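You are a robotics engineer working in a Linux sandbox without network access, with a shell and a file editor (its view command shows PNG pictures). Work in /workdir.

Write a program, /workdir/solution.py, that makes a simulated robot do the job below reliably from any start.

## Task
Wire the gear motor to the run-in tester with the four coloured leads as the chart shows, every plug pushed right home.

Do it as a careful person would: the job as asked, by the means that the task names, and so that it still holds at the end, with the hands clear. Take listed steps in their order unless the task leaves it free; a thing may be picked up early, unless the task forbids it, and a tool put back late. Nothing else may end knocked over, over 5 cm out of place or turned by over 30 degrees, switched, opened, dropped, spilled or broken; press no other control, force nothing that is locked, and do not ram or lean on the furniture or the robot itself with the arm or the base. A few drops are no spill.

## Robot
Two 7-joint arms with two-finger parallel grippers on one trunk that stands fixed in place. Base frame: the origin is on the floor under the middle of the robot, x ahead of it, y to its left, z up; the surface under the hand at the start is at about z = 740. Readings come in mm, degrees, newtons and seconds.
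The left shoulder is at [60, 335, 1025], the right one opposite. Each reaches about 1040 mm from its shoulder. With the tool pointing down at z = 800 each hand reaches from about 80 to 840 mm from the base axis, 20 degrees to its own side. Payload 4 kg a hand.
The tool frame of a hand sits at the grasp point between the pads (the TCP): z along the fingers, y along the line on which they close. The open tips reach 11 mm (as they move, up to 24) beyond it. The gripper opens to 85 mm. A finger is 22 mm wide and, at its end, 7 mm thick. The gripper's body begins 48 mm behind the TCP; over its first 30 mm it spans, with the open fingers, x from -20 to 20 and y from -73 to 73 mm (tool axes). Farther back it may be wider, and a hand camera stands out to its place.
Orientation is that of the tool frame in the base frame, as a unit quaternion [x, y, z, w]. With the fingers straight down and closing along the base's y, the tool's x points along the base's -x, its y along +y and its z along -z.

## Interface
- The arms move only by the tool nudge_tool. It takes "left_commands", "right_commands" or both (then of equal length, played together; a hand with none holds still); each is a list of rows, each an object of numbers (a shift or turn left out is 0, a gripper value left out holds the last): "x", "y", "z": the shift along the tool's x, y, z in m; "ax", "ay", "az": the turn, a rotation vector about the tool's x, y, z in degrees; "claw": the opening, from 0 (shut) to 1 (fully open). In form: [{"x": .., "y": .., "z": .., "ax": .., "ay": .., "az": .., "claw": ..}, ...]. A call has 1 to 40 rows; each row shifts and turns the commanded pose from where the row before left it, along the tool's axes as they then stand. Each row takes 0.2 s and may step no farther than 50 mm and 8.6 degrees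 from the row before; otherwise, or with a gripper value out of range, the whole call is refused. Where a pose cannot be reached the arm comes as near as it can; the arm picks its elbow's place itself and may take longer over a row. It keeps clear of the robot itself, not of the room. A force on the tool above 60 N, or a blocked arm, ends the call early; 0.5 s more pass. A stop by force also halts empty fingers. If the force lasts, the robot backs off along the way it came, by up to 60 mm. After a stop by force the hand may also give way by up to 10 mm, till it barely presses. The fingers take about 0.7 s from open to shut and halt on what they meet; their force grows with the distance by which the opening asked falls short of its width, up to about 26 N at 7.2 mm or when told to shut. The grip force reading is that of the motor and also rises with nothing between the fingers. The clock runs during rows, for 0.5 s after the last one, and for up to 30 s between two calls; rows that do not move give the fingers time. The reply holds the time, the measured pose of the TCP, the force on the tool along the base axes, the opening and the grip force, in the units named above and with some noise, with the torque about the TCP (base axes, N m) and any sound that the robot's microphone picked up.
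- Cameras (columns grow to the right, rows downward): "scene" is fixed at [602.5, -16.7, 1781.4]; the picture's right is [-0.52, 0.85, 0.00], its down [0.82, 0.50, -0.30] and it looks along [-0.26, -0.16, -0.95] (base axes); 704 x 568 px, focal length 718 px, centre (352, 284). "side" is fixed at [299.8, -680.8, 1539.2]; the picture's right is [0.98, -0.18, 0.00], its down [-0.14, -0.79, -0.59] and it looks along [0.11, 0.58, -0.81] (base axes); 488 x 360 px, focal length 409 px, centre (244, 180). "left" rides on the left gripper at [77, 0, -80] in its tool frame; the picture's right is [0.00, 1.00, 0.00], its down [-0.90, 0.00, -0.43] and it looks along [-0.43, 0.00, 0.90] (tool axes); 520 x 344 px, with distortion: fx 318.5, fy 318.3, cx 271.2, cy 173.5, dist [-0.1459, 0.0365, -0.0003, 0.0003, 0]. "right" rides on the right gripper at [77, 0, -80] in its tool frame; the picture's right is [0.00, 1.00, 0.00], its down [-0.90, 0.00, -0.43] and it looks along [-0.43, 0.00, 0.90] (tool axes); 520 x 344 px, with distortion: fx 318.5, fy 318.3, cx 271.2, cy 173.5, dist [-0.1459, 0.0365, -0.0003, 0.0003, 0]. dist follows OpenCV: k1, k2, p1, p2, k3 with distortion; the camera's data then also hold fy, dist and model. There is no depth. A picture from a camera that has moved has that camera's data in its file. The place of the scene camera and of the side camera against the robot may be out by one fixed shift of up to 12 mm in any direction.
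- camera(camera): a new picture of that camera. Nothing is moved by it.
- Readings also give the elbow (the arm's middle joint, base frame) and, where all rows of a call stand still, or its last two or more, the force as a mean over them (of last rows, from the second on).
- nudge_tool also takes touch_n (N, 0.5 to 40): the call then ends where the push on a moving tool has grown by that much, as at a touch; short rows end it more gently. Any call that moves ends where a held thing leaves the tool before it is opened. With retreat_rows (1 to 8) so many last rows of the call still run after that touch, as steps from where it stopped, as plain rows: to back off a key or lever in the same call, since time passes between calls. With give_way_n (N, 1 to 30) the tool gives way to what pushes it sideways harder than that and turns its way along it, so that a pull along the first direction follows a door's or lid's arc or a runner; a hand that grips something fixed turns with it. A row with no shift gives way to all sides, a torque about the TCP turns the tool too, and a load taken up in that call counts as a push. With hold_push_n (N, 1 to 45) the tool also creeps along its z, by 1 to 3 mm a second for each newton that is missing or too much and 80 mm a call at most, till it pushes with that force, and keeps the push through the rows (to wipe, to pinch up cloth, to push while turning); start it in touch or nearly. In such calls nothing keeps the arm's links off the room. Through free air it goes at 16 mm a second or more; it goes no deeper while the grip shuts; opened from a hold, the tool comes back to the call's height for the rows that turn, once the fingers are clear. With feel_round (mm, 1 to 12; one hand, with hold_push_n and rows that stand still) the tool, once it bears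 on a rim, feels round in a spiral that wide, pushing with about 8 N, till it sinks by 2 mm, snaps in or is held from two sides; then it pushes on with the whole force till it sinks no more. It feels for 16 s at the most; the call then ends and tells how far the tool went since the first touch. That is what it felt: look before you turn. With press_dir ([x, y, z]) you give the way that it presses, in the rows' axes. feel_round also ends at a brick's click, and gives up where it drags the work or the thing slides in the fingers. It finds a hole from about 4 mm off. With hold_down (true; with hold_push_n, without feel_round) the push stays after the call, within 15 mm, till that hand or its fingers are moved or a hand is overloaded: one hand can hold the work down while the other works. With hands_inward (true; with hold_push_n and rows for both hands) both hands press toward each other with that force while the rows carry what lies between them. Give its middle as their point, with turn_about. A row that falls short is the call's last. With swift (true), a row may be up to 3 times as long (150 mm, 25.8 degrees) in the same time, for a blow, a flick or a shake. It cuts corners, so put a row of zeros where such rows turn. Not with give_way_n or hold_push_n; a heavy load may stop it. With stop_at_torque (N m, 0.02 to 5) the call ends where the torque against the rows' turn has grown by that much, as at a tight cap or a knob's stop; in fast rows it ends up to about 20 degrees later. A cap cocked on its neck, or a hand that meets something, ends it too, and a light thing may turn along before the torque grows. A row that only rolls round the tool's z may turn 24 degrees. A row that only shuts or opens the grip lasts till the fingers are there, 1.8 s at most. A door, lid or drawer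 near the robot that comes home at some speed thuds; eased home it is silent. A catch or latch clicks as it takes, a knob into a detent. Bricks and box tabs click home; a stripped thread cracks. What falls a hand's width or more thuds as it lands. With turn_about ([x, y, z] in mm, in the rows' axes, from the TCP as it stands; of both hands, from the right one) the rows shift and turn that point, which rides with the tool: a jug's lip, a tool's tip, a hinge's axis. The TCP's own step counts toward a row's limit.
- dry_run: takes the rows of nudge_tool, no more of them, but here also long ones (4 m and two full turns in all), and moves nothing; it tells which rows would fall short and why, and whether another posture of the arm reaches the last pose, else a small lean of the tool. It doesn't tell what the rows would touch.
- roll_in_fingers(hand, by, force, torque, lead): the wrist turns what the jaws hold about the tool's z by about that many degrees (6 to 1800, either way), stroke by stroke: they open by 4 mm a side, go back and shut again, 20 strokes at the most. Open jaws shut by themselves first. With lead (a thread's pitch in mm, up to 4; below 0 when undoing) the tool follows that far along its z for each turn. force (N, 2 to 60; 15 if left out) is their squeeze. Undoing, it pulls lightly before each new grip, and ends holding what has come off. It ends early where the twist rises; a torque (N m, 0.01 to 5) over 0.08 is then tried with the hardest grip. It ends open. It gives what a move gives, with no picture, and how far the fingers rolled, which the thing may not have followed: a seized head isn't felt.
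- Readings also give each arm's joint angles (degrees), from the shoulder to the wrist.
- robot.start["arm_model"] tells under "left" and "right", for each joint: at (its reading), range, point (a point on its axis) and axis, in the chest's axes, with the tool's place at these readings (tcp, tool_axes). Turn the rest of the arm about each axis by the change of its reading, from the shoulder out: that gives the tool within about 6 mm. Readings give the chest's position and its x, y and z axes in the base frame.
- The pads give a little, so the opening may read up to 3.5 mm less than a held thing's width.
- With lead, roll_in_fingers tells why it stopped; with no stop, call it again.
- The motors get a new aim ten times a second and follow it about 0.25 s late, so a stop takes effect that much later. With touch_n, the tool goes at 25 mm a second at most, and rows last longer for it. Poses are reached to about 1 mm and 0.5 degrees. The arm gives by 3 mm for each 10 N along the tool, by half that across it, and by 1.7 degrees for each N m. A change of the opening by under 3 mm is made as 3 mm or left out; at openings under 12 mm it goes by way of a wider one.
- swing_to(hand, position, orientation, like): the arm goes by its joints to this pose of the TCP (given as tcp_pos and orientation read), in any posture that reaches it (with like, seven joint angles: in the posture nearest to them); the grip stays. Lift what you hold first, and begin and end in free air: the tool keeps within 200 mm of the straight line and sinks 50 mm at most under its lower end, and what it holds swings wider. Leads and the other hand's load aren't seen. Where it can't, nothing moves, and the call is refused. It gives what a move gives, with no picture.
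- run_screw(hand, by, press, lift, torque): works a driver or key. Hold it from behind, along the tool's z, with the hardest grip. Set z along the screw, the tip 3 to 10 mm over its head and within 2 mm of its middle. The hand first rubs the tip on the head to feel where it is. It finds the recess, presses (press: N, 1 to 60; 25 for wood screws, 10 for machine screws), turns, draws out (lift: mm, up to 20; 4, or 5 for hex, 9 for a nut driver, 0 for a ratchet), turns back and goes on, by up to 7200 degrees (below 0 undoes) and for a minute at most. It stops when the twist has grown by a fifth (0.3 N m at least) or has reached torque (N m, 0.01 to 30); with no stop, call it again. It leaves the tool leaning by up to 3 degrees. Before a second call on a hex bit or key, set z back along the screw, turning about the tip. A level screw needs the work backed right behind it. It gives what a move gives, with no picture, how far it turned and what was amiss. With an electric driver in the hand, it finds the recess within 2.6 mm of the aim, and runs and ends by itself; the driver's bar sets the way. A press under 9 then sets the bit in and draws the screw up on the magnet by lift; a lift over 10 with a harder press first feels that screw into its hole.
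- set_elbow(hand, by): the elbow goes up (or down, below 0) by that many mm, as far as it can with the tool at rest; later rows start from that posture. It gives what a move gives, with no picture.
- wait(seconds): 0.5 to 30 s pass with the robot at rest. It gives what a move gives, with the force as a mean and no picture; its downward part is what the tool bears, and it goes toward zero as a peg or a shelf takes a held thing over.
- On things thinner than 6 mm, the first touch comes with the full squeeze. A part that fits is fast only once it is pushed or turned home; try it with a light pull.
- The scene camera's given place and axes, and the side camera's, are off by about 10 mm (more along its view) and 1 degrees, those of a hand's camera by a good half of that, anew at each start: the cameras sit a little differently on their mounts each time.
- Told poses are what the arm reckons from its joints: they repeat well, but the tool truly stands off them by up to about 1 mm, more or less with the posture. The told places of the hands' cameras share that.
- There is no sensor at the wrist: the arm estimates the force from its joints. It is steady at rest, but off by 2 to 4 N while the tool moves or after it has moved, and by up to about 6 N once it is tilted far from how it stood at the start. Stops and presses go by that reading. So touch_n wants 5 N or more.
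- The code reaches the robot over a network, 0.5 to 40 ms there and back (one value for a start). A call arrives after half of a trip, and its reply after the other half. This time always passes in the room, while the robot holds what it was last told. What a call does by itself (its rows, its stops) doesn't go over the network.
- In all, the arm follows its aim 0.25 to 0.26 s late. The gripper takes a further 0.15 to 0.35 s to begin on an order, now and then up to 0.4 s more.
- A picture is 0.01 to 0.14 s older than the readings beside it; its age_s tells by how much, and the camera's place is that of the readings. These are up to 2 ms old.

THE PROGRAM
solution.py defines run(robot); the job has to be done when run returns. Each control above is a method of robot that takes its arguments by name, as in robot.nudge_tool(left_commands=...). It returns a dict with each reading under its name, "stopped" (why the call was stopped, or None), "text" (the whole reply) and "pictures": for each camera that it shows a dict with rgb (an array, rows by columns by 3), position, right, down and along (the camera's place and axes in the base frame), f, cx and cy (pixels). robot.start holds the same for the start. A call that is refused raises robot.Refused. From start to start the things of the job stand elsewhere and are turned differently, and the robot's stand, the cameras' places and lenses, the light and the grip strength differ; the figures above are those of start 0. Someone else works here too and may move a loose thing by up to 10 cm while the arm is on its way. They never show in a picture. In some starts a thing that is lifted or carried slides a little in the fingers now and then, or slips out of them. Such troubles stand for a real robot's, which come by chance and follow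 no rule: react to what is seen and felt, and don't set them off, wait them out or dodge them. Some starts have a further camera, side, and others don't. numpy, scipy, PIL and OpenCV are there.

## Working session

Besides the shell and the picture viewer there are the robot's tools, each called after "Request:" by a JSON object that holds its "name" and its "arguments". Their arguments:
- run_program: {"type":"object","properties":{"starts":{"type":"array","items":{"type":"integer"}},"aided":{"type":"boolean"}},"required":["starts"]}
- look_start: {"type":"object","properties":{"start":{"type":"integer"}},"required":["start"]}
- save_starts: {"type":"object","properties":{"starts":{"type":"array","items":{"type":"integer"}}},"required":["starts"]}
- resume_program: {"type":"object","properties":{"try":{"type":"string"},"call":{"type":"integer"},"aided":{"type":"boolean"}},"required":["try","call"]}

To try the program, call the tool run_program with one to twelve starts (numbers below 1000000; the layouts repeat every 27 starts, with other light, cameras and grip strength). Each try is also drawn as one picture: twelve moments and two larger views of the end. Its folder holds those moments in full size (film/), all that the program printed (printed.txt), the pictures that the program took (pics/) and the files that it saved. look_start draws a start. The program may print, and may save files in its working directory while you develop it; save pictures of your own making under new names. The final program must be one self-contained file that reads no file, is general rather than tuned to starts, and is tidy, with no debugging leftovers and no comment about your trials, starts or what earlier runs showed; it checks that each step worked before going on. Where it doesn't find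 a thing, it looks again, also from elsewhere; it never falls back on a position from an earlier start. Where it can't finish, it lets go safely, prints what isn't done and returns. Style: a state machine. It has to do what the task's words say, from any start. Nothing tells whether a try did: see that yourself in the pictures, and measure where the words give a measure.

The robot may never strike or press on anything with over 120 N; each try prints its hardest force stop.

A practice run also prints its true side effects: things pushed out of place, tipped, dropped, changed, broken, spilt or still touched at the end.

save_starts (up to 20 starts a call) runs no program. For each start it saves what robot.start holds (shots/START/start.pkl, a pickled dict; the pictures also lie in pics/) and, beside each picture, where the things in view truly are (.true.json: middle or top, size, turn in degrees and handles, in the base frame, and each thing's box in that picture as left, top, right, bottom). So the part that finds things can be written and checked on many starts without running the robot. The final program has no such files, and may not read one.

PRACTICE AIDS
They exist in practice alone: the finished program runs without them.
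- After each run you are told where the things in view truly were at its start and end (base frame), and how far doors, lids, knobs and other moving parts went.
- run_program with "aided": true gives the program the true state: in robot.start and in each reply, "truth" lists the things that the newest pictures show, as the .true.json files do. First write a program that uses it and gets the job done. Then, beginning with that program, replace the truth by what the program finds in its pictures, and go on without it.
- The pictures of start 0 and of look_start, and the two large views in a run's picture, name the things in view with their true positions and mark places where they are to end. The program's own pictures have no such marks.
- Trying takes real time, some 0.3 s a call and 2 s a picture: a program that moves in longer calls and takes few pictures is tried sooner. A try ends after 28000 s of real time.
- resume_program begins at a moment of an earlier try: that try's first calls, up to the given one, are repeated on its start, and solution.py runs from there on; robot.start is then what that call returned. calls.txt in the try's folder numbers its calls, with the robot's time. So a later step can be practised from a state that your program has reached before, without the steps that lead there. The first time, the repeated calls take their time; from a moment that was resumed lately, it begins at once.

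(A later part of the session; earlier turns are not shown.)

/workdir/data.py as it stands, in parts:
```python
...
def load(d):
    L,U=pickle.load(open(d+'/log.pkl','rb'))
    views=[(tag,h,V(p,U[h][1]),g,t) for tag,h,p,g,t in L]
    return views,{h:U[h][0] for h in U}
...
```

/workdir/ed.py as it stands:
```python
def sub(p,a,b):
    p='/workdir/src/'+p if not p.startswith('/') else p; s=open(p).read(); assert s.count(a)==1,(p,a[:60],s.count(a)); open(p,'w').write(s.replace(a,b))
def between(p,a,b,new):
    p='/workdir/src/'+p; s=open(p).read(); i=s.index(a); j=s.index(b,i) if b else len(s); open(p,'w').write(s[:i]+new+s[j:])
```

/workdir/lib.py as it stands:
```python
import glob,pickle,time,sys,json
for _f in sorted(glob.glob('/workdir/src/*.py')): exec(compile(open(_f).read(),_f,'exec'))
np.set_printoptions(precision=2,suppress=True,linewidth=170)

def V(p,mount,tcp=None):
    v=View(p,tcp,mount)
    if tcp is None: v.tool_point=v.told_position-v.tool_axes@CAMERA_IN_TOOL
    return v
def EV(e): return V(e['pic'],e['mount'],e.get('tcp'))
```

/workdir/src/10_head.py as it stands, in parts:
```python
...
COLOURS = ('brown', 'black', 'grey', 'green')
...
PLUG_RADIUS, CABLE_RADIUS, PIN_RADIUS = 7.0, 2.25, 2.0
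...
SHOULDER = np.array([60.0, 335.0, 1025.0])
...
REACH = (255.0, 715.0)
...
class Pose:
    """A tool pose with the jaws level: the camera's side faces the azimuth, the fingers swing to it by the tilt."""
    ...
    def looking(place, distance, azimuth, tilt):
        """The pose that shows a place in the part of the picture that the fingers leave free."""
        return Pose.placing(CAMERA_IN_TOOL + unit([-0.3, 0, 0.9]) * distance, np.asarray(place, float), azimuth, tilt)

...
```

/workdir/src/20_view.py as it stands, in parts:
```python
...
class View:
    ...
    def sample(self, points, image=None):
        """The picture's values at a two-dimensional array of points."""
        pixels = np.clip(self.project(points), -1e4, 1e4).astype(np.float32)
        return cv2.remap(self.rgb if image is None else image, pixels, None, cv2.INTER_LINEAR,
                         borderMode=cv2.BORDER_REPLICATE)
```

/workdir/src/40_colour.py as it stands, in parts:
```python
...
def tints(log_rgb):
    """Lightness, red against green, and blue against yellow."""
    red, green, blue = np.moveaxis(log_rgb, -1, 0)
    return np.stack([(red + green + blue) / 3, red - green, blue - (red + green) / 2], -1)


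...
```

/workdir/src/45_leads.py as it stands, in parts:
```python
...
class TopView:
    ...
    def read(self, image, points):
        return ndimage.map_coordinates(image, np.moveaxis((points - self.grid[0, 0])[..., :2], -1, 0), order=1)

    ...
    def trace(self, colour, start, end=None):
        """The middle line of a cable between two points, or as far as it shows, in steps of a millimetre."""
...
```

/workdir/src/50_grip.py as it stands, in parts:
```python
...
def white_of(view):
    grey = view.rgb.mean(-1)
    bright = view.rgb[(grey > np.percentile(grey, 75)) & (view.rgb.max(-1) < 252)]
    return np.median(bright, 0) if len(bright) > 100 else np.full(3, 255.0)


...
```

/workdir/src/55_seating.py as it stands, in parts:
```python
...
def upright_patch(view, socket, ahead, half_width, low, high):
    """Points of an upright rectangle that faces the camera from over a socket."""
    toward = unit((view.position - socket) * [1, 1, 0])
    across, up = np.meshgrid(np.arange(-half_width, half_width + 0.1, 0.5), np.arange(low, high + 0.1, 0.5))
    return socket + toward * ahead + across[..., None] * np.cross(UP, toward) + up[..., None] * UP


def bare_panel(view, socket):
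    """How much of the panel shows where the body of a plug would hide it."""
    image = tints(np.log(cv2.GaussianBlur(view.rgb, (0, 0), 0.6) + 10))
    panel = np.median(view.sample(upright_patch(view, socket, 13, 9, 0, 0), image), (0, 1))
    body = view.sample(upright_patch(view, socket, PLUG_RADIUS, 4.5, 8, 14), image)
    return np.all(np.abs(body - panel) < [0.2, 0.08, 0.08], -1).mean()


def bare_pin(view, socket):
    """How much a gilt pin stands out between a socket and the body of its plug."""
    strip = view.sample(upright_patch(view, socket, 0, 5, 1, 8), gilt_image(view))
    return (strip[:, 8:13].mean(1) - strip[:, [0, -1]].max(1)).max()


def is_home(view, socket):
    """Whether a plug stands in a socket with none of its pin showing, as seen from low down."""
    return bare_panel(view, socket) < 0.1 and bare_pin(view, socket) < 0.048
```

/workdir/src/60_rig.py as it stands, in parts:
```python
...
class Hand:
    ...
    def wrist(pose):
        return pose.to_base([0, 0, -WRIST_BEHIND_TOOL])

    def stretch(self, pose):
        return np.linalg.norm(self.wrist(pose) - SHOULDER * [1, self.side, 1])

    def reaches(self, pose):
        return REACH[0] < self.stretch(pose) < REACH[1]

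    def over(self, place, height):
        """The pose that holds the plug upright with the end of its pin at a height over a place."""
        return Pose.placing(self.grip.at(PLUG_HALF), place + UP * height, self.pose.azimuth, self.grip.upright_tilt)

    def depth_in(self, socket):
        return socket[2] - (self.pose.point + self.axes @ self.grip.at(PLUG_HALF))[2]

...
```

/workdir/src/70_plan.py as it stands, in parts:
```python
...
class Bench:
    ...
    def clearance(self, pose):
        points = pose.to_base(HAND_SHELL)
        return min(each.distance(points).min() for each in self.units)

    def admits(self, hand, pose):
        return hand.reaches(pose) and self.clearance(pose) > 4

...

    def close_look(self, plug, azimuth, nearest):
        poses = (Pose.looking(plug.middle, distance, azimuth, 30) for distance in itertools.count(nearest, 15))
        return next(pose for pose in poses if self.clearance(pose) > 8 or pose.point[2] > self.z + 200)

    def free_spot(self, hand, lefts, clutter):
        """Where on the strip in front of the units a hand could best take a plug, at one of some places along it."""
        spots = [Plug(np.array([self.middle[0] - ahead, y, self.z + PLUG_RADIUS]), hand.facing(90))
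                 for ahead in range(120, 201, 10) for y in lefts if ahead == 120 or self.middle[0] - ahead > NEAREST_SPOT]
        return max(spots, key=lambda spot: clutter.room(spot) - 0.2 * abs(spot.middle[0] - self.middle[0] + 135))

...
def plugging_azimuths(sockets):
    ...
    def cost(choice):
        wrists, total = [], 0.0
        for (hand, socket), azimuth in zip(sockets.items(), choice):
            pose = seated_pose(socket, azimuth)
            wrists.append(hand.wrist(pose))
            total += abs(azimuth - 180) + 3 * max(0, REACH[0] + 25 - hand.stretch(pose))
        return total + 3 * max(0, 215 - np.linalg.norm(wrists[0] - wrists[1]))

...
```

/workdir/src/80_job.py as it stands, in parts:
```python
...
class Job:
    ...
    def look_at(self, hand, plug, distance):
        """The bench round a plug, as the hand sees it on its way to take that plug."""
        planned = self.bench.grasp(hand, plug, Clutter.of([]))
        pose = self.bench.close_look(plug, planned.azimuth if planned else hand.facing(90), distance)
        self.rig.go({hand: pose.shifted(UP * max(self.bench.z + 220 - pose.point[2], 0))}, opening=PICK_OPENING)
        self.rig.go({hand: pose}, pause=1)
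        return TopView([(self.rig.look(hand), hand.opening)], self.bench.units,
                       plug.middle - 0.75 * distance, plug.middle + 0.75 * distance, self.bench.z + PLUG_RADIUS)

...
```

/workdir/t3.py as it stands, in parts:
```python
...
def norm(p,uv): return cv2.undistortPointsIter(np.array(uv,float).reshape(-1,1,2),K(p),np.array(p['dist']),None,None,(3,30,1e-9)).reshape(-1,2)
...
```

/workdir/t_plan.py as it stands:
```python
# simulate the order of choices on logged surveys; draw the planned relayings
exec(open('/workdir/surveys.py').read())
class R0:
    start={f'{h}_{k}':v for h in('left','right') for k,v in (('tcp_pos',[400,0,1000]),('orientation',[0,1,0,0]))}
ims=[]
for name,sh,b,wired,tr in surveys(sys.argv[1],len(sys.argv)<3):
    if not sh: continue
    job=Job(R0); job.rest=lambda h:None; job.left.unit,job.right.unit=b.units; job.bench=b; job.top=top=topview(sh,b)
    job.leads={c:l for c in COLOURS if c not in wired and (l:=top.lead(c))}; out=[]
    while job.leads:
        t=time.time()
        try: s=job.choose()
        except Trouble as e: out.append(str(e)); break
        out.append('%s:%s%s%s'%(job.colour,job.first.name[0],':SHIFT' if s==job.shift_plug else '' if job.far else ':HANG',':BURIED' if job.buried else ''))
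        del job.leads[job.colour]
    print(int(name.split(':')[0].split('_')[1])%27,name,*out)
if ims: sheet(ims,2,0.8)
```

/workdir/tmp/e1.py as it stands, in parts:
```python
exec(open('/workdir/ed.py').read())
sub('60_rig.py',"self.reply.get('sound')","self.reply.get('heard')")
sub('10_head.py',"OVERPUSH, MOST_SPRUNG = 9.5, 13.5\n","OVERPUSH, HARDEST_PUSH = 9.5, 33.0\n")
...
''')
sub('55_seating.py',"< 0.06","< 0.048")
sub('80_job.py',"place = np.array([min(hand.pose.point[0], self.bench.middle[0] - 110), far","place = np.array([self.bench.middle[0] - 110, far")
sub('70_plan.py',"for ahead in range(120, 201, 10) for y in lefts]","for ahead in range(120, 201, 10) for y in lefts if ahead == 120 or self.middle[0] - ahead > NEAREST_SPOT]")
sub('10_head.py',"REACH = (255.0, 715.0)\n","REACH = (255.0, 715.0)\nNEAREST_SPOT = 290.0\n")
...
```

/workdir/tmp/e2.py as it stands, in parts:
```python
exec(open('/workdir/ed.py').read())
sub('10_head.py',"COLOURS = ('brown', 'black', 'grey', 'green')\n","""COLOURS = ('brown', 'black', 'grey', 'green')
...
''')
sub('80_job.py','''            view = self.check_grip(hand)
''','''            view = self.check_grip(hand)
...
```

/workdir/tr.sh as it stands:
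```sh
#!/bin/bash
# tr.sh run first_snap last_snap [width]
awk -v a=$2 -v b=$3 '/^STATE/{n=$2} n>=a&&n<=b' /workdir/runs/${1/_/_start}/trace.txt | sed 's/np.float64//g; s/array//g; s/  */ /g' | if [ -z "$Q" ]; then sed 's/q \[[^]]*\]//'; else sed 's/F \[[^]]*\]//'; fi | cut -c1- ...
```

Request:
{"name": "run_program", "arguments": {"starts": [109,113,108,115,117,119,120,124,125,126,127,129], "aided": true}}

```text
start 109: the program ran to its end; ended at 410 s after 333 calls; force stops 0; side effects: none; picture: runs/030_start109/film.png
truly, at the start (base frame, mm): brown test lead middle [364.0, 37.0, 743.0]; brown test plug middle [381.0, 309.0, 747.0], turned 1.0 degrees; brown test plug middle [347.0, -234.0, 747.0], turned 96.0 degrees; black test lead middle [378.0, -180.0, 743.0]; black test plug middle [386.0, 91.0, 747.0], turned 88.0 degrees; black test plug middle [367.0, -453.0, 747.0], turned 98.0 degrees; grey test lead middle [400.0, -91.0, 744.0]; grey test plug middle [429.0, 180.0, 747.0], turned 29.0 degrees; grey test plug middle [357.0, -359.0, 749.0], turned 174.0 degrees; green test lead middle [375.0, -191.0, 745.0]; green test plug middle [335.0, 74.0, 747.0], turned 36.0 degrees; green test plug middle [437.0, -454.0, 747.0], turned 123.0 degrees; wiring chart middle [726.0, -98.0, 873.0], turned -78.0 degrees
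truly, at the end (base frame, mm): brown test lead middle [558.0, -14.0, 918.0]; brown test plug middle [479.0, 132.0, 822.0], turned 0.0 degrees; brown test plug middle [491.0, -168.0, 880.0], turned 180.0 degrees; black test lead middle [543.0, -67.0, 936.0]; black test plug middle [479.0, 94.0, 822.0], turned 0.0 degrees; black test plug middle [491.0, -244.0, 880.0], turned 180.0 degrees; grey test lead middle [561.0, -57.0, 923.0]; grey test plug middle [479.0, 56.0, 822.0], turned 90.0 degrees; grey test plug middle [491.0, -206.0, 880.0], turned -180.0 degrees; green test lead middle [561.0, -131.0, 910.0]; green test plug middle [479.0, 18.0, 822.0], turned 0.0 degrees; green test plug middle [492.0, -282.0, 880.0], turned 169.0 degrees
All four leads are wired as the chart shows.
draw_out:grey | wired 4 t 410.5

start 113: the program ran to its end; ended at 502 s after 395 calls; force stops 0; side effects: none; picture: runs/030_start113/film.png
truly, at the start (base frame, mm): brown test lead middle [259.0, -34.0, 743.0]; brown test plug middle [272.0, 239.0, 747.0], turned 72.0 degrees; brown test plug middle [246.0, -306.0, 747.0], turned 92.0 degrees; black test lead middle [327.0, -24.0, 744.0]; black test plug middle [347.0, 247.0, 747.0], turned 92.0 degrees; black test plug middle [336.0, -291.0, 747.0], turned -26.0 degrees; grey test lead middle [346.0, -125.0, 744.0]; grey test plug middle [302.0, 136.0, 747.0], turned -66.0 degrees; grey test plug middle [329.0, -391.0, 747.0], turned 150.0 degrees; green test lead middle [328.0, -150.0, 743.0]; green test plug middle [288.0, 113.0, 747.0], turned 52.0 degrees; green test plug middle [368.0, -412.0, 747.0], turned 64.0 degrees; wiring chart middle [688.0, -200.0, 873.0], turned -101.0 degrees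; ear defenders middle [755.0, -575.0, 781.0], turned -110.0 degrees
truly, at the end (base frame, mm): brown test lead middle [509.0, -66.0, 920.0]; brown test plug middle [429.0, 82.0, 822.0], turned 0.0 degrees; brown test plug middle [442.0, -218.0, 880.0], turned 166.0 degrees; black test lead middle [460.0, -127.0, 872.0]; black test plug middle [429.0, 44.0, 822.0], turned 1.0 degrees; black test plug middle [441.0, -294.0, 880.0], turned 151.0 degrees; grey test lead middle [441.0, -138.0, 847.0]; grey test plug middle [429.0, 6.0, 822.0], turned -10.0 degrees; grey test plug middle [441.0, -256.0, 880.0], turned 156.0 degrees; green test lead middle [503.0, -168.0, 934.0]; green test plug middle [429.0, -32.0, 822.0], turned 0.0 degrees; green test plug middle [441.0, -332.0, 880.0], turned -140.0 degrees; ear defenders middle [755.0, -575.0, 781.0], turned -110.0 degrees
All four leads are wired as the chart shows.
pull_free:black draw_out:black draw_out:green take_again:brown | wired 4 t 502.1

start 108: the program ran to its end; ended at 404 s after 331 calls; force stops 0; side effects: none; picture: runs/030_start108/film.png
truly, at the start (base frame, mm): brown test lead middle [365.0, -110.0, 743.0]; brown test plug middle [377.0, 160.0, 747.0], turned -37.0 degrees; brown test plug middle [375.0, -381.0, 747.0], turned 110.0 degrees; black test lead middle [283.0, -146.0, 743.0]; black test plug middle [276.0, 127.0, 747.0], turned 87.0 degrees; black test plug middle [293.0, -419.0, 747.0], turned 97.0 degrees; grey test lead middle [365.0, 56.0, 743.0]; grey test plug middle [308.0, 321.0, 747.0], turned 76.0 degrees; grey test plug middle [404.0, -209.0, 747.0], turned 27.0 degrees; green test lead middle [298.0, -63.0, 743.0]; green test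 plug middle [298.0, 210.0, 747.0], turned 80.0 degrees; green test plug middle [297.0, -336.0, 747.0], turned 94.0 degrees; wiring chart middle [741.0, -103.0, 873.0], turned -72.0 degrees
truly, at the end (base frame, mm): brown test lead middle [554.0, -12.0, 931.0]; brown test plug middle [479.0, 132.0, 822.0], turned 0.0 degrees; brown test plug middle [491.0, -168.0, 880.0], turned 180.0 degrees; black test lead middle [536.0, -68.0, 944.0]; black test plug middle [479.0, 94.0, 822.0], turned 0.0 degrees; black test plug middle [491.0, -244.0, 880.0], turned 179.0 degrees; grey test lead middle [560.0, -67.0, 938.0]; grey test plug middle [479.0, 56.0, 822.0], turned -1.0 degrees; grey test plug middle [491.0, -206.0, 880.0], turned -179.0 degrees; green test lead middle [509.0, -118.0, 889.0]; green test plug middle [479.0, 18.0, 822.0], turned 1.0 degrees; green test plug middle [491.0, -282.0, 880.0], turned 170.0 degrees
All four leads are wired as the chart shows.
 | wired 4 t 403.7

start 115: the program ran to its end; ended at 406 s after 336 calls; force stops 0; side effects: none; picture: runs/030_start115/film.png
truly, at the start (base frame, mm): brown test lead middle [360.0, 30.0, 743.0]; brown test plug middle [352.0, 303.0, 747.0], turned 85.0 degrees; brown test plug middle [367.0, -243.0, 747.0], turned 96.0 degrees; black test lead middle [271.0, -140.0, 743.0]; black test plug middle [275.0, 133.0, 747.0], turned 82.0 degrees; black test plug middle [260.0, -413.0, 747.0], turned 91.0 degrees; grey test lead middle [294.0, 56.0, 743.0]; grey test plug middle [289.0, 329.0, 747.0], turned 85.0 degrees; grey test plug middle [300.0, -217.0, 747.0], turned 83.0 degrees; green test lead middle [348.0, -100.0, 743.0]; green test plug middle [342.0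, 173.0, 747.0], turned 74.0 degrees; green test plug middle [355.0, -373.0, 747.0], turned 96.0 degrees; wiring chart middle [739.0, -140.0, 873.0], turned -96.0 degrees
truly, at the end (base frame, mm): brown test lead middle [557.0, -14.0, 923.0]; brown test plug middle [479.0, 132.0, 822.0], turned 0.0 degrees; brown test plug middle [491.0, -168.0, 880.0], turned 178.0 degrees; black test lead middle [545.0, -67.0, 932.0]; black test plug middle [479.0, 94.0, 822.0], turned 0.0 degrees; black test plug middle [491.0, -244.0, 880.0], turned 180.0 degrees; grey test lead middle [557.0, -70.0, 944.0]; grey test plug middle [479.0, 56.0, 822.0], turned 0.0 degrees; grey test plug middle [491.0, -206.0, 880.0], turned -180.0 degrees; green test lead middle [510.0, -116.0, 888.0]; green test plug middle [479.0, 18.0, 822.0], turned 0.0 degrees; green test plug middle [491.0, -282.0, 880.0], turned 173.0 degrees
All four leads are wired as the chart shows.
 | wired 4 t 406.3

start 117: the program ran to its end; ended at 503 s after 406 calls; force stops 0; side effects: none; picture: runs/030_start117/film.png
truly, at the start (base frame, mm): brown test lead middle [322.0, -165.0, 743.0]; brown test plug middle [323.0, 108.0, 747.0], turned 75.0 degrees; brown test plug middle [320.0, -438.0, 747.0], turned 95.0 degrees; black test lead middle [226.0, -156.0, 743.0]; black test plug middle [237.0, 116.0, 747.0], turned 73.0 degrees; black test plug middle [215.0, -429.0, 747.0], turned 93.0 degrees; grey test lead middle [373.0, -143.0, 743.0]; grey test plug middle [389.0, 129.0, 747.0], turned 80.0 degrees; grey test plug middle [357.0, -416.0, 747.0], turned 78.0 degrees; green test lead middle [275.0, -182.0, 743.0]; green test plug middle [291.0, 90.0, 747.0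], turned 72.0 degrees; green test plug middle [259.0, -455.0, 747.0], turned 92.0 degrees; ear defenders middle [755.0, -625.0, 781.0], turned -110.0 degrees; wiring chart middle [710.0, -90.0, 873.0], turned -107.0 degrees
truly, at the end (base frame, mm): brown test lead middle [510.0, -118.0, 916.0]; brown test plug middle [429.0, 32.0, 822.0], turned 0.0 degrees; brown test plug middle [441.0, -268.0, 880.0], turned 155.0 degrees; black test lead middle [508.0, -174.0, 893.0]; black test plug middle [429.0, -6.0, 822.0], turned 0.0 degrees; black test plug middle [441.0, -344.0, 880.0], turned 133.0 degrees; grey test lead middle [500.0, -144.0, 933.0]; grey test plug middle [429.0, -44.0, 822.0], turned 89.0 degrees; grey test plug middle [441.0, -306.0, 880.0], turned -140.0 degrees; green test lead middle [504.0, -220.0, 930.0]; green test plug middle [429.0, -82.0, 822.0], turned 0.0 degrees; green test plug middle [441.0, -382.0, 880.0], turned -150.0 degrees
Trouble: a move fell short (out of reach)
Trouble: a move fell short (out of reach)
All four leads are wired as the chart shows.
[104s] [121s] draw_out:black shift_plug:grey draw_out:grey | wired 4 t 503.3

start 119: the program ran to its end; ended at 428 s after 336 calls; force stops 0; side effects: none; picture: runs/030_start119/film.png
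truly, at the start (base frame, mm): brown test lead middle [492.0, -103.0, 743.0]; brown test plug middle [461.0, 168.0, 747.0], turned 82.0 degrees; brown test plug middle [527.0, -374.0, 747.0], turned 102.0 degrees; black test lead middle [423.0, -59.0, 743.0]; black test plug middle [376.0, 210.0, 747.0], turned 72.0 degrees; black test plug middle [469.0, -328.0, 747.0], turned 109.0 degrees; grey test lead middle [531.0, 75.0, 743.0]; grey test plug middle [551.0, 347.0, 747.0], turned 83.0 degrees; grey test plug middle [513.0, -197.0, 747.0], turned 86.0 degrees; green test lead middle [410.0, -39.0, 744.0]; green test plug middle [413.0, 231.0, 747.0], turned -175.0 degrees; green test plug middle [398.0, -310.0, 747.0], turned -5.0 degrees
truly, at the end (base frame, mm): brown test lead middle [656.0, 37.0, 931.0]; brown test plug middle [579.0, 182.0, 822.0], turned 0.0 degrees; brown test plug middle [591.0, -118.0, 880.0], turned 177.0 degrees; black test lead middle [640.0, -18.0, 940.0]; black test plug middle [579.0, 144.0, 822.0], turned 0.0 degrees; black test plug middle [591.0, -194.0, 880.0], turned -180.0 degrees; grey test lead middle [667.0, -23.0, 915.0]; grey test plug middle [579.0, 106.0, 822.0], turned 0.0 degrees; grey test plug middle [591.0, -156.0, 880.0], turned 178.0 degrees; green test lead middle [657.0, -74.0, 927.0]; green test plug middle [579.0, 68.0, 822.0], turned -1.0 degrees; green test plug middle [591.0, -232.0, 880.0], turned 180.0 degrees
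All four leads are wired as the chart shows.
 | wired 4 t 428.1

start 120: the program ran to its end; ended at 408 s after 328 calls; force stops 0; side effects: none; picture: runs/030_start120/film.png
truly, at the start (base frame, mm): brown test lead middle [369.0, -154.0, 743.0]; brown test plug middle [365.0, 119.0, 747.0], turned 76.0 degrees; brown test plug middle [372.0, -427.0, 747.0], turned 96.0 degrees; black test lead middle [293.0, -53.0, 743.0]; black test plug middle [289.0, 220.0, 747.0], turned 76.0 degrees; black test plug middle [296.0, -326.0, 747.0], turned 96.0 degrees; grey test lead middle [397.0, -12.0, 743.0]; grey test plug middle [400.0, 261.0, 747.0], turned 83.0 degrees; grey test plug middle [393.0, -285.0, 747.0], turned 80.0 degrees; green test lead middle [329.0, -156.0, 743.0]; green test plug middle [321.0, 117.0, 747.0], turned 86.0 degrees; green test plug middle [329.0, -429.0, 747.0], turned 89.0 degrees
truly, at the end (base frame, mm): brown test lead middle [551.0, -61.0, 941.0]; brown test plug middle [479.0, 82.0, 822.0], turned 0.0 degrees; brown test plug middle [492.0, -218.0, 880.0], turned 179.0 degrees; black test lead middle [552.0, -126.0, 922.0]; black test plug middle [479.0, 44.0, 822.0], turned 0.0 degrees; black test plug middle [491.0, -294.0, 880.0], turned 170.0 degrees; grey test lead middle [568.0, -121.0, 911.0]; grey test plug middle [479.0, 6.0, 822.0], turned 0.0 degrees; grey test plug middle [491.0, -256.0, 880.0], turned 180.0 degrees; green test lead middle [550.0, -165.0, 927.0]; green test plug middle [479.0, -32.0, 822.0], turned 0.0 degrees; green test plug middle [491.0, -332.0, 880.0], turned 165.0 degrees
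All four leads are wired as the chart shows.
 | wired 4 t 407.7

start 124: the program ran to its end; ended at 391 s after 321 calls; force stops 0; side effects: none; picture: runs/030_start124/film.png
truly, at the start (base frame, mm): brown test lead middle [331.0, -198.0, 744.0]; brown test plug middle [295.0, 38.0, 747.0], turned -40.0 degrees; brown test plug middle [312.0, -465.0, 747.0], turned 53.0 degrees; black test lead middle [284.0, -106.0, 743.0]; black test plug middle [320.0, 164.0, 747.0], turned 124.0 degrees; black test plug middle [236.0, -374.0, 747.0], turned 50.0 degrees; grey test lead middle [304.0, -72.0, 743.0]; grey test plug middle [276.0, 197.0, 747.0], turned 54.0 degrees; grey test plug middle [334.0, -342.0, 747.0], turned 69.0 degrees; green test lead middle [265.0, -167.0, 744.0]; green test plug middle [258.0, 104.0, 747.0], turned 32.0 degrees; green test plug middle [274.0, -439.0, 747.0], turned 138.0 degrees; wiring chart middle [674.0, -236.0, 873.0], turned -77.0 degrees; ear defenders middle [755.0, -625.0, 781.0], turned -110.0 degrees
truly, at the end (base frame, mm): brown test lead middle [508.0, -118.0, 921.0]; brown test plug middle [429.0, 32.0, 822.0], turned 1.0 degrees; brown test plug middle [441.0, -268.0, 880.0], turned 155.0 degrees; black test lead middle [480.0, -163.0, 950.0]; black test plug middle [429.0, -6.0, 822.0], turned 0.0 degrees; black test plug middle [441.0, -344.0, 880.0], turned -134.0 degrees; grey test lead middle [514.0, -163.0, 924.0]; grey test plug middle [429.0, -44.0, 822.0], turned 0.0 degrees; grey test plug middle [441.0, -306.0, 880.0], turned -139.0 degrees; green test lead middle [444.0, -194.0, 930.0]; green test plug middle [429.0, -82.0, 822.0], turned -1.0 degrees; green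 test plug middle [441.0, -382.0, 880.0], turned -142.0 degrees; wiring chart middle [674.0, -236.0, 873.0], turned -77.0 degrees
All four leads are wired as the chart shows.
 | wired 4 t 391.1

start 125: the program ran to its end; ended at 390 s after 325 calls; force stops 0; side effects: none; picture: runs/030_start125/film.png
truly, at the start (base frame, mm): brown test lead middle [343.0, 16.0, 743.0]; brown test plug middle [346.0, 289.0, 747.0], turned 77.0 degrees; brown test plug middle [339.0, -257.0, 747.0], turned 94.0 degrees; black test lead middle [268.0, -1.0, 743.0]; black test plug middle [269.0, 272.0, 747.0], turned 75.0 degrees; black test plug middle [268.0, -274.0, 747.0], turned 95.0 degrees; grey test lead middle [392.0, -60.0, 743.0]; grey test plug middle [381.0, 213.0, 747.0], turned 86.0 degrees; grey test plug middle [403.0, -333.0, 747.0], turned 83.0 degrees; green test lead middle [318.0, -114.0, 743.0]; green test plug middle [333.0, 158.0, 747.0], turned 69.0 degrees; green test plug middle [303.0, -387.0, 747.0], turned 92.0 degrees; wiring chart middle [763.0, -153.0, 873.0], turned -105.0 degrees
truly, at the end (base frame, mm): brown test lead middle [554.0, -12.0, 934.0]; brown test plug middle [479.0, 132.0, 822.0], turned 1.0 degrees; brown test plug middle [491.0, -168.0, 880.0], turned 180.0 degrees; black test lead middle [556.0, -70.0, 914.0]; black test plug middle [479.0, 94.0, 822.0], turned 0.0 degrees; black test plug middle [491.0, -244.0, 880.0], turned -180.0 degrees; grey test lead middle [560.0, -74.0, 914.0]; grey test plug middle [479.0, 56.0, 822.0], turned 1.0 degrees; grey test plug middle [491.0, -206.0, 880.0], turned -179.0 degrees; green test lead middle [507.0, -120.0, 892.0]; green test plug middle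 [479.0, 18.0, 822.0], turned 0.0 degrees; green test plug middle [491.0, -282.0, 880.0], turned 170.0 degrees
All four leads are wired as the chart shows.
 | wired 4 t 389.7

start 126: the program ran to its end; ended at 385 s after 325 calls; force stops 0; side effects: none; picture: runs/030_start126/film.png
truly, at the start (base frame, mm): brown test lead middle [269.0, 77.0, 744.0]; brown test plug middle [233.0, 347.0, 747.0], turned 85.0 degrees; brown test plug middle [309.0, -193.0, 747.0], turned -52.0 degrees; black test lead middle [233.0, -84.0, 743.0]; black test plug middle [242.0, 189.0, 747.0], turned 86.0 degrees; black test plug middle [224.0, -357.0, 747.0], turned 93.0 degrees; grey test lead middle [348.0, -46.0, 743.0]; grey test plug middle [353.0, 227.0, 747.0], turned 81.0 degrees; grey test plug middle [344.0, -319.0, 747.0], turned 81.0 degrees; green test lead middle [303.0, 39.0, 743.0]; green test plug middle [348.0, 307.0, 747.0], turned 38.0 degrees; green test plug middle [262.0, -227.0, 747.0], turned 115.0 degrees; wiring chart middle [628.0, -2.0, 873.0], turned -89.0 degrees
truly, at the end (base frame, mm): brown test lead middle [510.0, 40.0, 904.0]; brown test plug middle [429.0, 182.0, 822.0], turned 15.0 degrees; brown test plug middle [441.0, -118.0, 880.0], turned -179.0 degrees; black test lead middle [507.0, -23.0, 911.0]; black test plug middle [429.0, 144.0, 822.0], turned 5.0 degrees; black test plug middle [441.0, -194.0, 880.0], turned 169.0 degrees; grey test lead middle [508.0, -13.0, 918.0]; grey test plug middle [429.0, 106.0, 822.0], turned 0.0 degrees; grey test plug middle [441.0, -156.0, 880.0], turned -179.0 degrees; green test lead middle [461.0, -64.0, 890.0]; green test plug middle [429.0, 68.0,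 822.0], turned -1.0 degrees; green test plug middle [441.0, -232.0, 880.0], turned 160.0 degrees; ear defenders middle [755.0, -475.0, 781.0], turned -110.0 degrees
All four leads are wired as the chart shows.
 | wired 4 t 385.4

start 127: the program ran to its end; ended at 394 s after 325 calls; force stops 0; side effects: none; picture: runs/030_start127/film.png
truly, at the start (base frame, mm): brown test lead middle [442.0, 58.0, 743.0]; brown test plug middle [438.0, 329.0, 747.0], turned 84.0 degrees; brown test plug middle [444.0, -214.0, 747.0], turned 111.0 degrees; black test lead middle [388.0, 6.0, 743.0]; black test plug middle [383.0, 279.0, 747.0], turned 77.0 degrees; black test plug middle [393.0, -267.0, 747.0], turned 96.0 degrees; grey test lead middle [515.0, -31.0, 743.0]; grey test plug middle [519.0, 242.0, 747.0], turned 83.0 degrees; grey test plug middle [511.0, -304.0, 747.0], turned 80.0 degrees; green test lead middle [446.0, -51.0, 743.0]; green test plug middle [421.0, 219.0, 747.0], turned 77.0 degrees; green test plug middle [470.0, -321.0, 747.0], turned 107.0 degrees
truly, at the end (base frame, mm): brown test lead middle [654.0, 37.0, 935.0]; brown test plug middle [579.0, 182.0, 822.0], turned 0.0 degrees; brown test plug middle [591.0, -118.0, 880.0], turned 178.0 degrees; black test lead middle [640.0, -18.0, 940.0]; black test plug middle [579.0, 144.0, 822.0], turned 0.0 degrees; black test plug middle [591.0, -194.0, 880.0], turned -180.0 degrees; grey test lead middle [664.0, -20.0, 927.0]; grey test plug middle [579.0, 106.0, 822.0], turned 0.0 degrees; grey test plug middle [591.0, -156.0, 880.0], turned -180.0 degrees; green test lead middle [608.0, -69.0, 889.0]; green test plug middle [579.0, 68.0, 822.0], turned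 0.0 degrees; green test plug middle [591.0, -232.0, 880.0], turned -180.0 degrees
All four leads are wired as the chart shows.
 | wired 4 t 393.9

start 129: the program ran to its end; ended at 420 s after 331 calls; force stops 0; side effects: none; picture: runs/030_start129/film.png
truly, at the start (base frame, mm): brown test lead middle [472.0, -27.0, 743.0]; brown test plug middle [468.0, 246.0, 747.0], turned 76.0 degrees; brown test plug middle [477.0, -300.0, 747.0], turned 96.0 degrees; black test lead middle [364.0, -25.0, 743.0]; black test plug middle [366.0, 248.0, 747.0], turned 75.0 degrees; black test plug middle [362.0, -298.0, 747.0], turned 95.0 degrees; grey test lead middle [522.0, -52.0, 743.0]; grey test plug middle [534.0, 221.0, 747.0], turned 81.0 degrees; grey test plug middle [510.0, -325.0, 747.0], turned 79.0 degrees; green test lead middle [428.0, 23.0, 743.0]; green test plug middle [423.0, 296.0, 747.0], turned 77.0 degrees; green test plug middle [433.0, -250.0, 747.0], turned 96.0 degrees
truly, at the end (base frame, mm): brown test lead middle [657.0, 38.0, 924.0]; brown test plug middle [579.0, 182.0, 822.0], turned 1.0 degrees; brown test plug middle [591.0, -118.0, 880.0], turned 179.0 degrees; black test lead middle [649.0, -24.0, 925.0]; black test plug middle [579.0, 144.0, 822.0], turned 0.0 degrees; black test plug middle [591.0, -194.0, 880.0], turned 180.0 degrees; grey test lead middle [659.0, -5.0, 929.0]; grey test plug middle [579.0, 106.0, 822.0], turned 90.0 degrees; grey test plug middle [591.0, -156.0, 880.0], turned -179.0 degrees; green test lead middle [647.0, -64.0, 930.0]; green test plug middle [579.0, 68.0, 822.0], turned 0.0 degrees; green test plug middle [591.0, -232.0, 880.0], turned -180.0 degrees
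All four leads are wired as the chart shows.
draw_out:grey | wired 4 t 420.2
```

```bash
cd /workdir; grep -n "STATE\|bare_p" runs/030_start113/trace.txt | tail -42 | awk '{printf "%s ", $0} END{print ""}' | sed 's/  */ /g' | cut -c1-1400; Q=1 ./tr.sh 030_117 4 10 230 | grep -v "pic\|set_jaws" | head -50
```

```text
336:STATE 32 draw_out 351.9 green 344:STATE 33 take_second 373.1 green 359:STATE 34 carry 389.1 green 364:STATE 35 find_holes 395.3 green 379:STATE 36 push_home 405.5 green 391:STATE 37 inspect 416.0 green 394: bare_panel 0.0 395: bare_pin 0.006 396: bare_panel 0.0 397: bare_pin 0.007 398:STATE 38 survey 416.0 green 405:STATE 39 inspect_all 423.7 green 412: bare_panel 0.0 413: bare_pin 0.006 414: bare_panel 0.12 415:STATE 40 take_again 430.1 brown 424:STATE 41 push_home 442.6 brown 444:STATE 42 inspect 457.6 brown 447: bare_panel 0.0 448: bare_pin 0.004 449: bare_panel 0.0 450: bare_pin 0.006 451:STATE 43 survey 457.6 brown 457:STATE 44 inspect_all 464.4 brown 464: bare_panel 0.0 465: bare_pin 0.013 466: bare_panel 0.02 467: bare_pin -0.002 468: bare_panel 0.0 469: bare_pin -0.0 470: bare_panel 0.0 471: bare_pin 0.017 472: bare_panel 0.0 473: bare_pin 0.002 474: bare_panel 0.0 475: bare_pin 0.005 476: bare_panel 0.0 477: bare_pin -0.013 478: bare_panel 0.0 479: bare_pin 0.001 480:STATE 45 finish 470.6 None 495:STATE 46 report 502.1 None 
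STATE 4 g 77.9 None
 mv r 80.8 [ 325.1 -505.7 985.3] 180 13 err 1.0 0.4 q [-78, 32, -76, 103, -148, -84, -7]  g 85.3 
 mv r 81.9 [ 380. -480. 1060.] 180 0 err 1.1 0.4 q [-83, 26, -85, 95, -153, -84, -5]  g 85.3 
 choose ('take_first', 'black', 'left', ([237. , 114.8, 745. ]), ([ 214.7, -428.3, 745. ]), np.False_, {'brown': 2, 'black': 2, 'grey': 2, 'green': 2})
STATE 5 take_first 81.9 black
 mv l 85.1 [234.2 50.1 960. ] 87 30 err 0.8 0.5 q [30, 51, -74, 92, -140, -105, -19]  g 26.7 
 mv l 86.6 [234.2 50.1 823.4] 87 30 err 0.3 0.1 q [32, 63, -67, 101, -129, -91, -26]  g 26.7 
 clutter (([237.3, 115.7, 747. ]), 88, (0.92), 'cables', 0, 'bodies', 0)
 mv l 88.3 [236.6 96.9 786.8] 88 55 err 0.2 0.4 q [43, 74, -51, 90, -134, -103, -23]  g 26.7 
 mv l 90.2 [236.6 96.9 764.8] 88 55 err 0.3 0.2 q [44, 76, -50, 90, -133, -102, -23]  g 26.7 
 mv l 92.6 [236.6 96.9 814.8] 88 55 err 0.6 0.2 q [42, 70, -52, 91, -136, -105, -22]  g 14.0 
 measure_grip (([11.9, 1. , 47.7]), (55.0))
STATE 6 take_second 92.6 black
 mv l 95.2 [325.1 36.7 850. ] 110 -10 err 0.8 0.3 q [-2, 47, -73, 121, -118, -49, -36]  g 14.0 
 mv r 98.5 [ 216.9 -363.6 960. ] 268 30 err 1.7 0.3 q [-50, 18, -100, 136, -146, -78, 16]  g 27.3 
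 DRY right hand would fall short: row 3, 4 (row 3: joint 4 at its end (1 is at the shoulder); short by 13.0 mm and 0.0 degrees; no clear posture reaches the last pose from here; it does with the tool turned by [-15.0, 0.0, 0.0] de
 DRY right hand would fall short: row 3, 4 (row 3: joint 4 at its end (1 is at the shoulder); short by 13.0 mm and 0.0 degrees; no clear posture reaches the last pose from here; it does with the tool turned by [-15.0, 0.0, 0.0] de
 DRY right hand would fall short: row 3, 4 (row 3: joint 4 at its end (1 is at the shoulder); short by 13.0 mm and 0.0 degrees; no clear posture reaches the last pose from here; it does with the tool turned by [-15.0, 0.0, 0.0] de
 DRY right hand would fall short: row 3, 4 (row 3: joint 4 at its end (1 is at the shoulder); short by 13.0 mm and 0.0 degrees; no clear posture reaches the last pose from here; it does with the tool turned by [-15.0, 0.0, 0.0] de
 mv r 103.9 [ 216.9 -363.6 823.4] 268 30 err 136.0 0.4 q [-58, 11, -101, 136, -148, -74, 25]  g 27.3 !!! 
TROUBLE a move fell short (out of reach)
STATE 7 regroup 103.9 black
 mv r 108.0 [ 215.8 -398. 984.4] 268 30 err 1.2 0.3 q [-70, 23, -117, 135, -143, -86, 22]  g 24.3 
 mv r 108.7 [ 216.7 -398.2 983.7] 268 30 err 0.1 0.1 q [-70, 23, -117, 135, -143, -86, 22]  g 24.3 
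 mv r 111.8 [ 380. -480. 1060.] 180 0 err 1.7 0.5 q [-84, 26, -86, 96, -154, -83, -4]  g 85.3 
STATE 8 take_second 111.8 black
 mv l 112.5 [325.1 36.7 850. ] 110 -10 err 0.8 0.2 q [-2, 47, -73, 120, -118, -50, -35]  g 14.0 
 mv r 115.7 [ 216.9 -363.6 960. ] 268 30 err 1.0 0.2 q [-51, 18, -101, 136, -146, -79, 17]  g 27.3 
 DRY right hand would fall short: row 3, 4 (row 3: joint 4 at its end (1 is at the shoulder); short by 12.0 mm and 0.0 degrees; no clear posture reaches the last pose from here; it does with the tool turned by [-15.0, 1.0, 0.0] de
 DRY right hand would fall short: row 3, 4 (row 3: joint 4 at its end (1 is at the shoulder); short by 12.0 mm and 0.0 degrees; no clear posture reaches the last pose from here; it does with the tool turned by [-15.0, 1.0, 0.0] de
 DRY right hand would fall short: row 3, 4 (row 3: joint 4 at its end (1 is at the shoulder); short by 12.0 mm and 0.0 degrees; no clear posture reaches the last pose from here; it does with the tool turned by [-15.0, 1.0, 0.0] de
 DRY right hand would fall short: row 3, 4 (row 3: joint 4 at its end (1 is at the shoulder); short by 12.0 mm and 0.0 degrees; no clear posture reaches the last pose from here; it does with the tool turned by [-15.0, 1.0, 0.0] de
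 mv r 121.1 [ 216.9 -363.6 823.4] 268 30 err 137.1 0.3 q [-58, 11, -102, 135, -148, -74, 26]  g 27.3 !!! 
TROUBLE a move fell short (out of reach)
STATE 9 regroup 121.1 black
 mv r 125.1 [ 215.6 -398.1 985.5] 268 30 err 0.2 0.2 q [-71, 23, -118, 135, -144, -86, 22]  g 24.3 
 mv r 125.8 [ 215.7 -398.1 985.4] 268 30 err 0.2 0.1 q [-71, 23, -118, 134, -144, -86, 22]  g 24.3 
 mv r 129.1 [ 380. -480. 1060.] 180 0 err 0.7 0.4 q [-84, 26, -85, 96, -154, -82, -4]  g 85.3 
 mv l 130.8 [325.7 37.2 885. ] 110 -10 err 0.9 0.3 q [-5, 44, -78, 118, -124, -54, -30]  g 14.0 
 mv l 132.2 [325.1 36.5 980. ] 110 -5 err 0.9 0.5 q [-6, 39, -86, 103, -138, -73, -20]  g 14.0 
STATE 10 draw_out 132.2 black
 mv l 132.9 [325. 35.7 980.5] 110 -5 err 0.1 0.2 q [-6, 39, -86, 103, -138, -73, -20]  g 14.0 
 mv l 136.0 [ 365.1 110. 1040. ] 30 15 err 1.2 0.4 q [-8, 45, -103, 100, -125, -100, 52]  g 14.0 
 mv l 139.1 [ 350.1 -70. 1240. ] -25 65 err 2.4 0.5 q [4, 24, -104, 105, -92, -85, 84]  g 14.0 
 mv l 144.8 [ 350.1 -125. 1315. ] -35 70 err 1.3 0.5 q [5, 26, -107, 96, -86, -80, 96]  g 14.0 
 mv l 147.4 [ 350.1 -70. 1250. ] -25 65 err 0.6 0.3 q [3, 23, -106, 104, -92, -85, 85]  g 14.0 
 mv l 149.7 [ 350.1 70. 1170. ] 10 45 err 0.5 0.1 q [2, 19, -96, 99, -118, -99, 71]  g 14.0 
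 mv l 152.6 [ 320.1 260. 1030. ] 70 10 err 0.4 0.4 q [-48, 32, -108, 112, -143, -88, 41]  g 14.0 
```

```bash
cd /workdir && cat > tmp/t94.py <<'EOF'
exec(open('/workdir/lib.py').read())
E=[];F=[]
for d in sorted(glob.glob('/workdir/runs/030_*')+glob.glob('/workdir/runs/028_*')):
    if d.endswith('028_start109') or d.endswith('028_start113'): continue
    L,S=pickle.load(open(d+'/log.pkl','rb'))
    for k,e in enumerate(L):
        if not e['state'].startswith('inspect'): continue
        i=max(i for i,s in enumerate(S) if s['time']<=e['time']+0.01 and s['state']==e['state']); s=S[i]
        h=0 if e['hand']=='left' else 1; v=EV(e); so=s['hands'][h]['unit'][1]
        done=set(S[i+1]['wired'])|{s['colour']} if e['state']=='inspect' else set(COLOURS)
        own=so[s['wiring'][s['colour']][h]] if e['state']=='inspect' else so.mean(0)
        for c in COLOURS:
            p=so[s['wiring'][c][h]]
            if np.linalg.norm(p-own)>60: continue
            (F if c in done else E).append((bare_panel(v,p),bare_pin(v,p),d[-12:],k,c))
print('empty',len(E),[(round(e[0],2),)+e[2:] for e in sorted(E)[:6]]); print('full',len(F),[(round(e[0],2),)+e[2:] for e in sorted(F)[-5:]]); print([(round(float(e[1]),3),)+e[2:] for e in sorted(F,key=lambda e:e[1])[-6:]])
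EOF
python tmp/t94.py
```

```text
empty 108 [(np.float64(0.0), '030_start124', 52, 'grey'), (np.float64(0.06), '030_start124', 40, 'black'), (np.float64(0.17), '/028_start83', 28, 'brown'), (np.float64(0.2), '/028_start83', 27, 'black'), (np.float64(0.25), '/028_start83', 27, 'green'), (np.float64(0.28), '/028_start83', 28, 'black')]
full 408 [(np.float64(0.0), '030_start115', 53, 'brown'), (np.float64(0.0), '030_start115', 68, 'grey'), (np.float64(0.0), '/028_start83', 67, 'brown'), (np.float64(0.02), '030_start113', 72, 'brown'), (np.float64(0.12), '030_start113', 68, 'brown')]
[(0.023, '028_start116', 45, 'black'), (0.023, '030_start115', 53, 'black'), (0.024, '030_start115', 41, 'black'), (0.027, '030_start115', 53, 'brown'), (0.028, '030_start115', 68, 'grey'), (0.036, '/028_start83', 67, 'brown')]
```

```bash
cd /workdir && cat > tmp/t95.py <<'EOF'
exec(open('/workdir/lib.py').read())
R=[]
for d in sorted(glob.glob('/workdir/runs/030_*')+glob.glob('/workdir/runs/028_*')+glob.glob('/workdir/runs/026_*')):
    if d.endswith('028_start109') or d.endswith('028_start113'): continue
    try: L,S=pickle.load(open(d+'/log.pkl','rb'))
    except FileNotFoundError: continue
    for k,e in enumerate(L):
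        if not e['state'].startswith('inspect'): continue
        i=max(i for i,s in enumerate(S) if s['time']<=e['time']+0.01 and s['state']==e['state']); s=S[i]
        h=0 if e['hand']=='left' else 1; v=EV(e); so=s['hands'][h]['unit'][1]
        done=set(S[i+1]['wired'])|{s['colour']} if e['state']=='inspect' else set(COLOURS)
        own=so[s['wiring'][s['colour']][h]] if e['state']=='inspect' else so.mean(0)
        for c in COLOURS:
            p=so[s['wiring'][c][h]]
            if np.linalg.norm(p-own)>60: continue
            body=v.sample(upright_patch(v,p,PLUG_RADIUS,4.5,6,20))
            seen=np.median(tints(np.log((body+10)/(white_of(v)+10))),(0,1))
            R.append((c if c in done else 'empty',seen,d[-12:],k))
for c in COLOURS+('empty',):
    A=np.array([r[1] for r in R if r[0]==c]); print(c,len(A),np.percentile(A,[0,3,50,97,100],axis=0).T.round(2).tolist())
print(sorted([(r[1].round(2).tolist(),r[2],r[3]) for r in R if r[0]=='empty'])[:6])
EOF
python tmp/t95.py
```

```text
brown 97 [[-1.77, -1.54, -1.14, -0.96, -0.76], [-0.28, 0.03, 0.22, 0.32, 0.35], [-0.5, -0.46, -0.34, -0.22, 0.15]]
black 118 [[-1.82, -1.65, -1.53, -1.4, -1.36], [-0.39, -0.35, -0.31, -0.25, -0.23], [0.11, 0.15, 0.2, 0.24, 0.25]]
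grey 107 [[-1.71, -0.75, -0.64, -0.47, -0.43], [-0.31, -0.2, -0.13, -0.07, -0.05], [0.06, 0.09, 0.14, 0.19, 0.2]]
green 86 [[-1.21, -1.13, -1.02, -0.89, -0.88], [-1.0, -0.98, -0.91, -0.85, -0.85], [-0.18, -0.16, -0.11, -0.07, -0.06]]
empty 108 [[-1.73, -1.53, -0.01, 0.12, 0.13], [-0.31, -0.28, -0.02, -0.01, -0.0], [0.01, 0.01, 0.04, 0.14, 0.17]]
[([-1.7300000190734863, -0.3100000023841858, 0.17000000178813934], '/028_start83', 28), ([-1.7200000286102295, -0.30000001192092896, 0.1599999964237213], '/028_start83', 28), ([-1.6200000047683716, -0.28999999165534973, 0.15000000596046448], '/028_start83', 27), ([-1.6200000047683716, -0.28999999165534973, 0.15000000596046448], '/028_start83', 27), ([-1.1699999570846558, -0.20000000298023224, 0.07000000029802322], '030_start113', 41), ([-0.9300000071525574, -0.25, 0.11999999731779099], '028_start111', 53)]
```

```bash
cd /workdir && cat > tmp/e3.py <<'EOF'
exec(open('/workdir/ed.py').read())
sub('55_seating.py',"< 0.1 and","< 0.15 and")
between('60_rig.py',"    def stretch(","    def over(",'''    def stretch(self, pose):
        """From the shoulder to the wrist."""
        return self.wrist(pose) - SHOULDER * [1, self.side, 1]

    def slack(self, pose):
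        """How much nearer to the shoulder the wrist might be and still be lifted past it."""
        return np.linalg.norm(np.maximum(self.stretch(pose), [-np.inf, -np.inf, 0])) - REACH[0]

    def reaches(self, pose):
        return self.slack(pose) > 0 and np.linalg.norm(self.stretch(pose)) < REACH[1]

''')
sub('70_plan.py',"max(0, REACH[0] + 25 - hand.stretch(pose))","max(0, 25 - hand.slack(pose))")
between('70_plan.py',"    def close_look(","    def free_spot(",'''    def close_look(self, hand, plug, azimuth, nearest):
        poses = [Pose.looking(plug.middle, nearest + more, azimuth, tilt) for more in range(0, 181, 15) for tilt in (30, 42, 15)]
        return next((pose for pose in poses if self.admits(hand, pose, 8)), poses[-1])

''')
sub('70_plan.py','''    def admits(self, hand, pose):
        return hand.reaches(pose) and self.clearance(pose) > 4''','''    def admits(self, hand, pose, margin=4):
        return hand.reaches(pose) and self.clearance(pose) > margin''')
sub('80_job.py',"self.bench.close_look(plug,","self.bench.close_look(hand, plug,")
EOF
python tmp/e3.py; cat > tmp/t96.py <<'EOF'
import re,glob
for d in sorted(glob.glob('/workdir/runs/030_*')+glob.glob('/workdir/runs/028_*')+glob.glob('/workdir/runs/026_*')):
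    try: T=open(d+'/trace.txt').read().split('\n')
    except FileNotFoundError: continue
    last={};out=[];h=None;st=None
    for l in T:
        if l.startswith('STATE'): st=l.split()[2]
        m=re.match(r'\s+pic \d+ (\w)',l)
        if m: h=m[1]
        if 'measure_grip' in l:
            v=[float(x) for x in re.findall(r'-?\d+\.\d*',l.replace('float64',''))]
            if len(v)<4: out.append(h+':None');continue
            if st=='find_holes' and h in last:
                dd=sum((a-b)**2 for a,b in zip(v[:3],last[h][:3]))**.5
                if dd>2 or abs(v[3]-last[h][3])>4: out.append('%s:%.1f/%d'%(h,dd,v[3]-last[h][3]))
            elif abs(v[3]-55)>5: out.append('%s:pick%d'%(h,v[3]-55))
            last[h]=v
    print(d[-12:],' '.join(out),'| feel',sum('feel_round' in l for l in T))
EOF
python tmp/t96.py; python t_plan.py '030_*' 2>&1 | tail -14 | cut -c1-220
```

```text
026_start100  | feel 0
026_start102  | feel 0
026_start103  | feel 0
026_start104  | feel 0
026_start106  | feel 0
/026_start90  | feel 0
/026_start91  | feel 0
/026_start92  | feel 0
/026_start93  | feel 0
/026_start94  | feel 0
/026_start98  | feel 0
028_start109 l:None r:pick5 | feel 2
028_start111 r:6.7/0 r:8.7/7 l:2.4/0 r:6.7/0 | feel 3
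028_start113 r:pick-11 r:pick8 | feel 0
028_start116 l:4.7/0 | feel 1
028_start121 l:7.0/0 l:4.5/0 | feel 3
028_start145 l:pick13 l:2.1/0 | feel 1
/028_start83  | feel 0
/028_start85  | feel 0
030_start108 l:6.8/0 | feel 4
030_start109  | feel 0
030_start113  | feel 1
030_start115 r:6.9/0 r:6.7/0 | feel 2
030_start117  | feel 2
030_start119 r:6.9/0 l:7.0/0 r:7.0/0 | feel 3
030_start120 l:3.2/0 l:7.0/0 | feel 1
030_start124 r:2.4/0 | feel 0
030_start125  | feel 4
030_start126  | feel 0
030_start127 l:6.6/0 l:2.8/0 r:6.7/0 | feel 2
030_start129 r:6.6/0 | feel 1
0 030_108:3 brown:r grey:r green:l black:l
1 030_109:3 green:l:HANG brown:l grey:r:HANG black:l
5 030_113:3 brown:r black:r:HANG:BURIED grey:r:HANG green:l:HANG
7 030_115:3 brown:l black:r grey:l green:l
9 030_117:3 black:l green:r brown:l grey:r:SHIFT
11 030_119:3 grey:l green:r brown:l black:l
12 030_120:3 grey:l black:l green:l brown:l
16 030_124:3 brown:r green:r black:r grey:l
17 030_125:3 black:l grey:r brown:l green:l
18 030_126:3 brown:l black:l grey:r green:l
19 030_127:3 grey:l black:r brown:l green:l
21 030_129:3 black:r brown:l green:l grey:r:HANG
```

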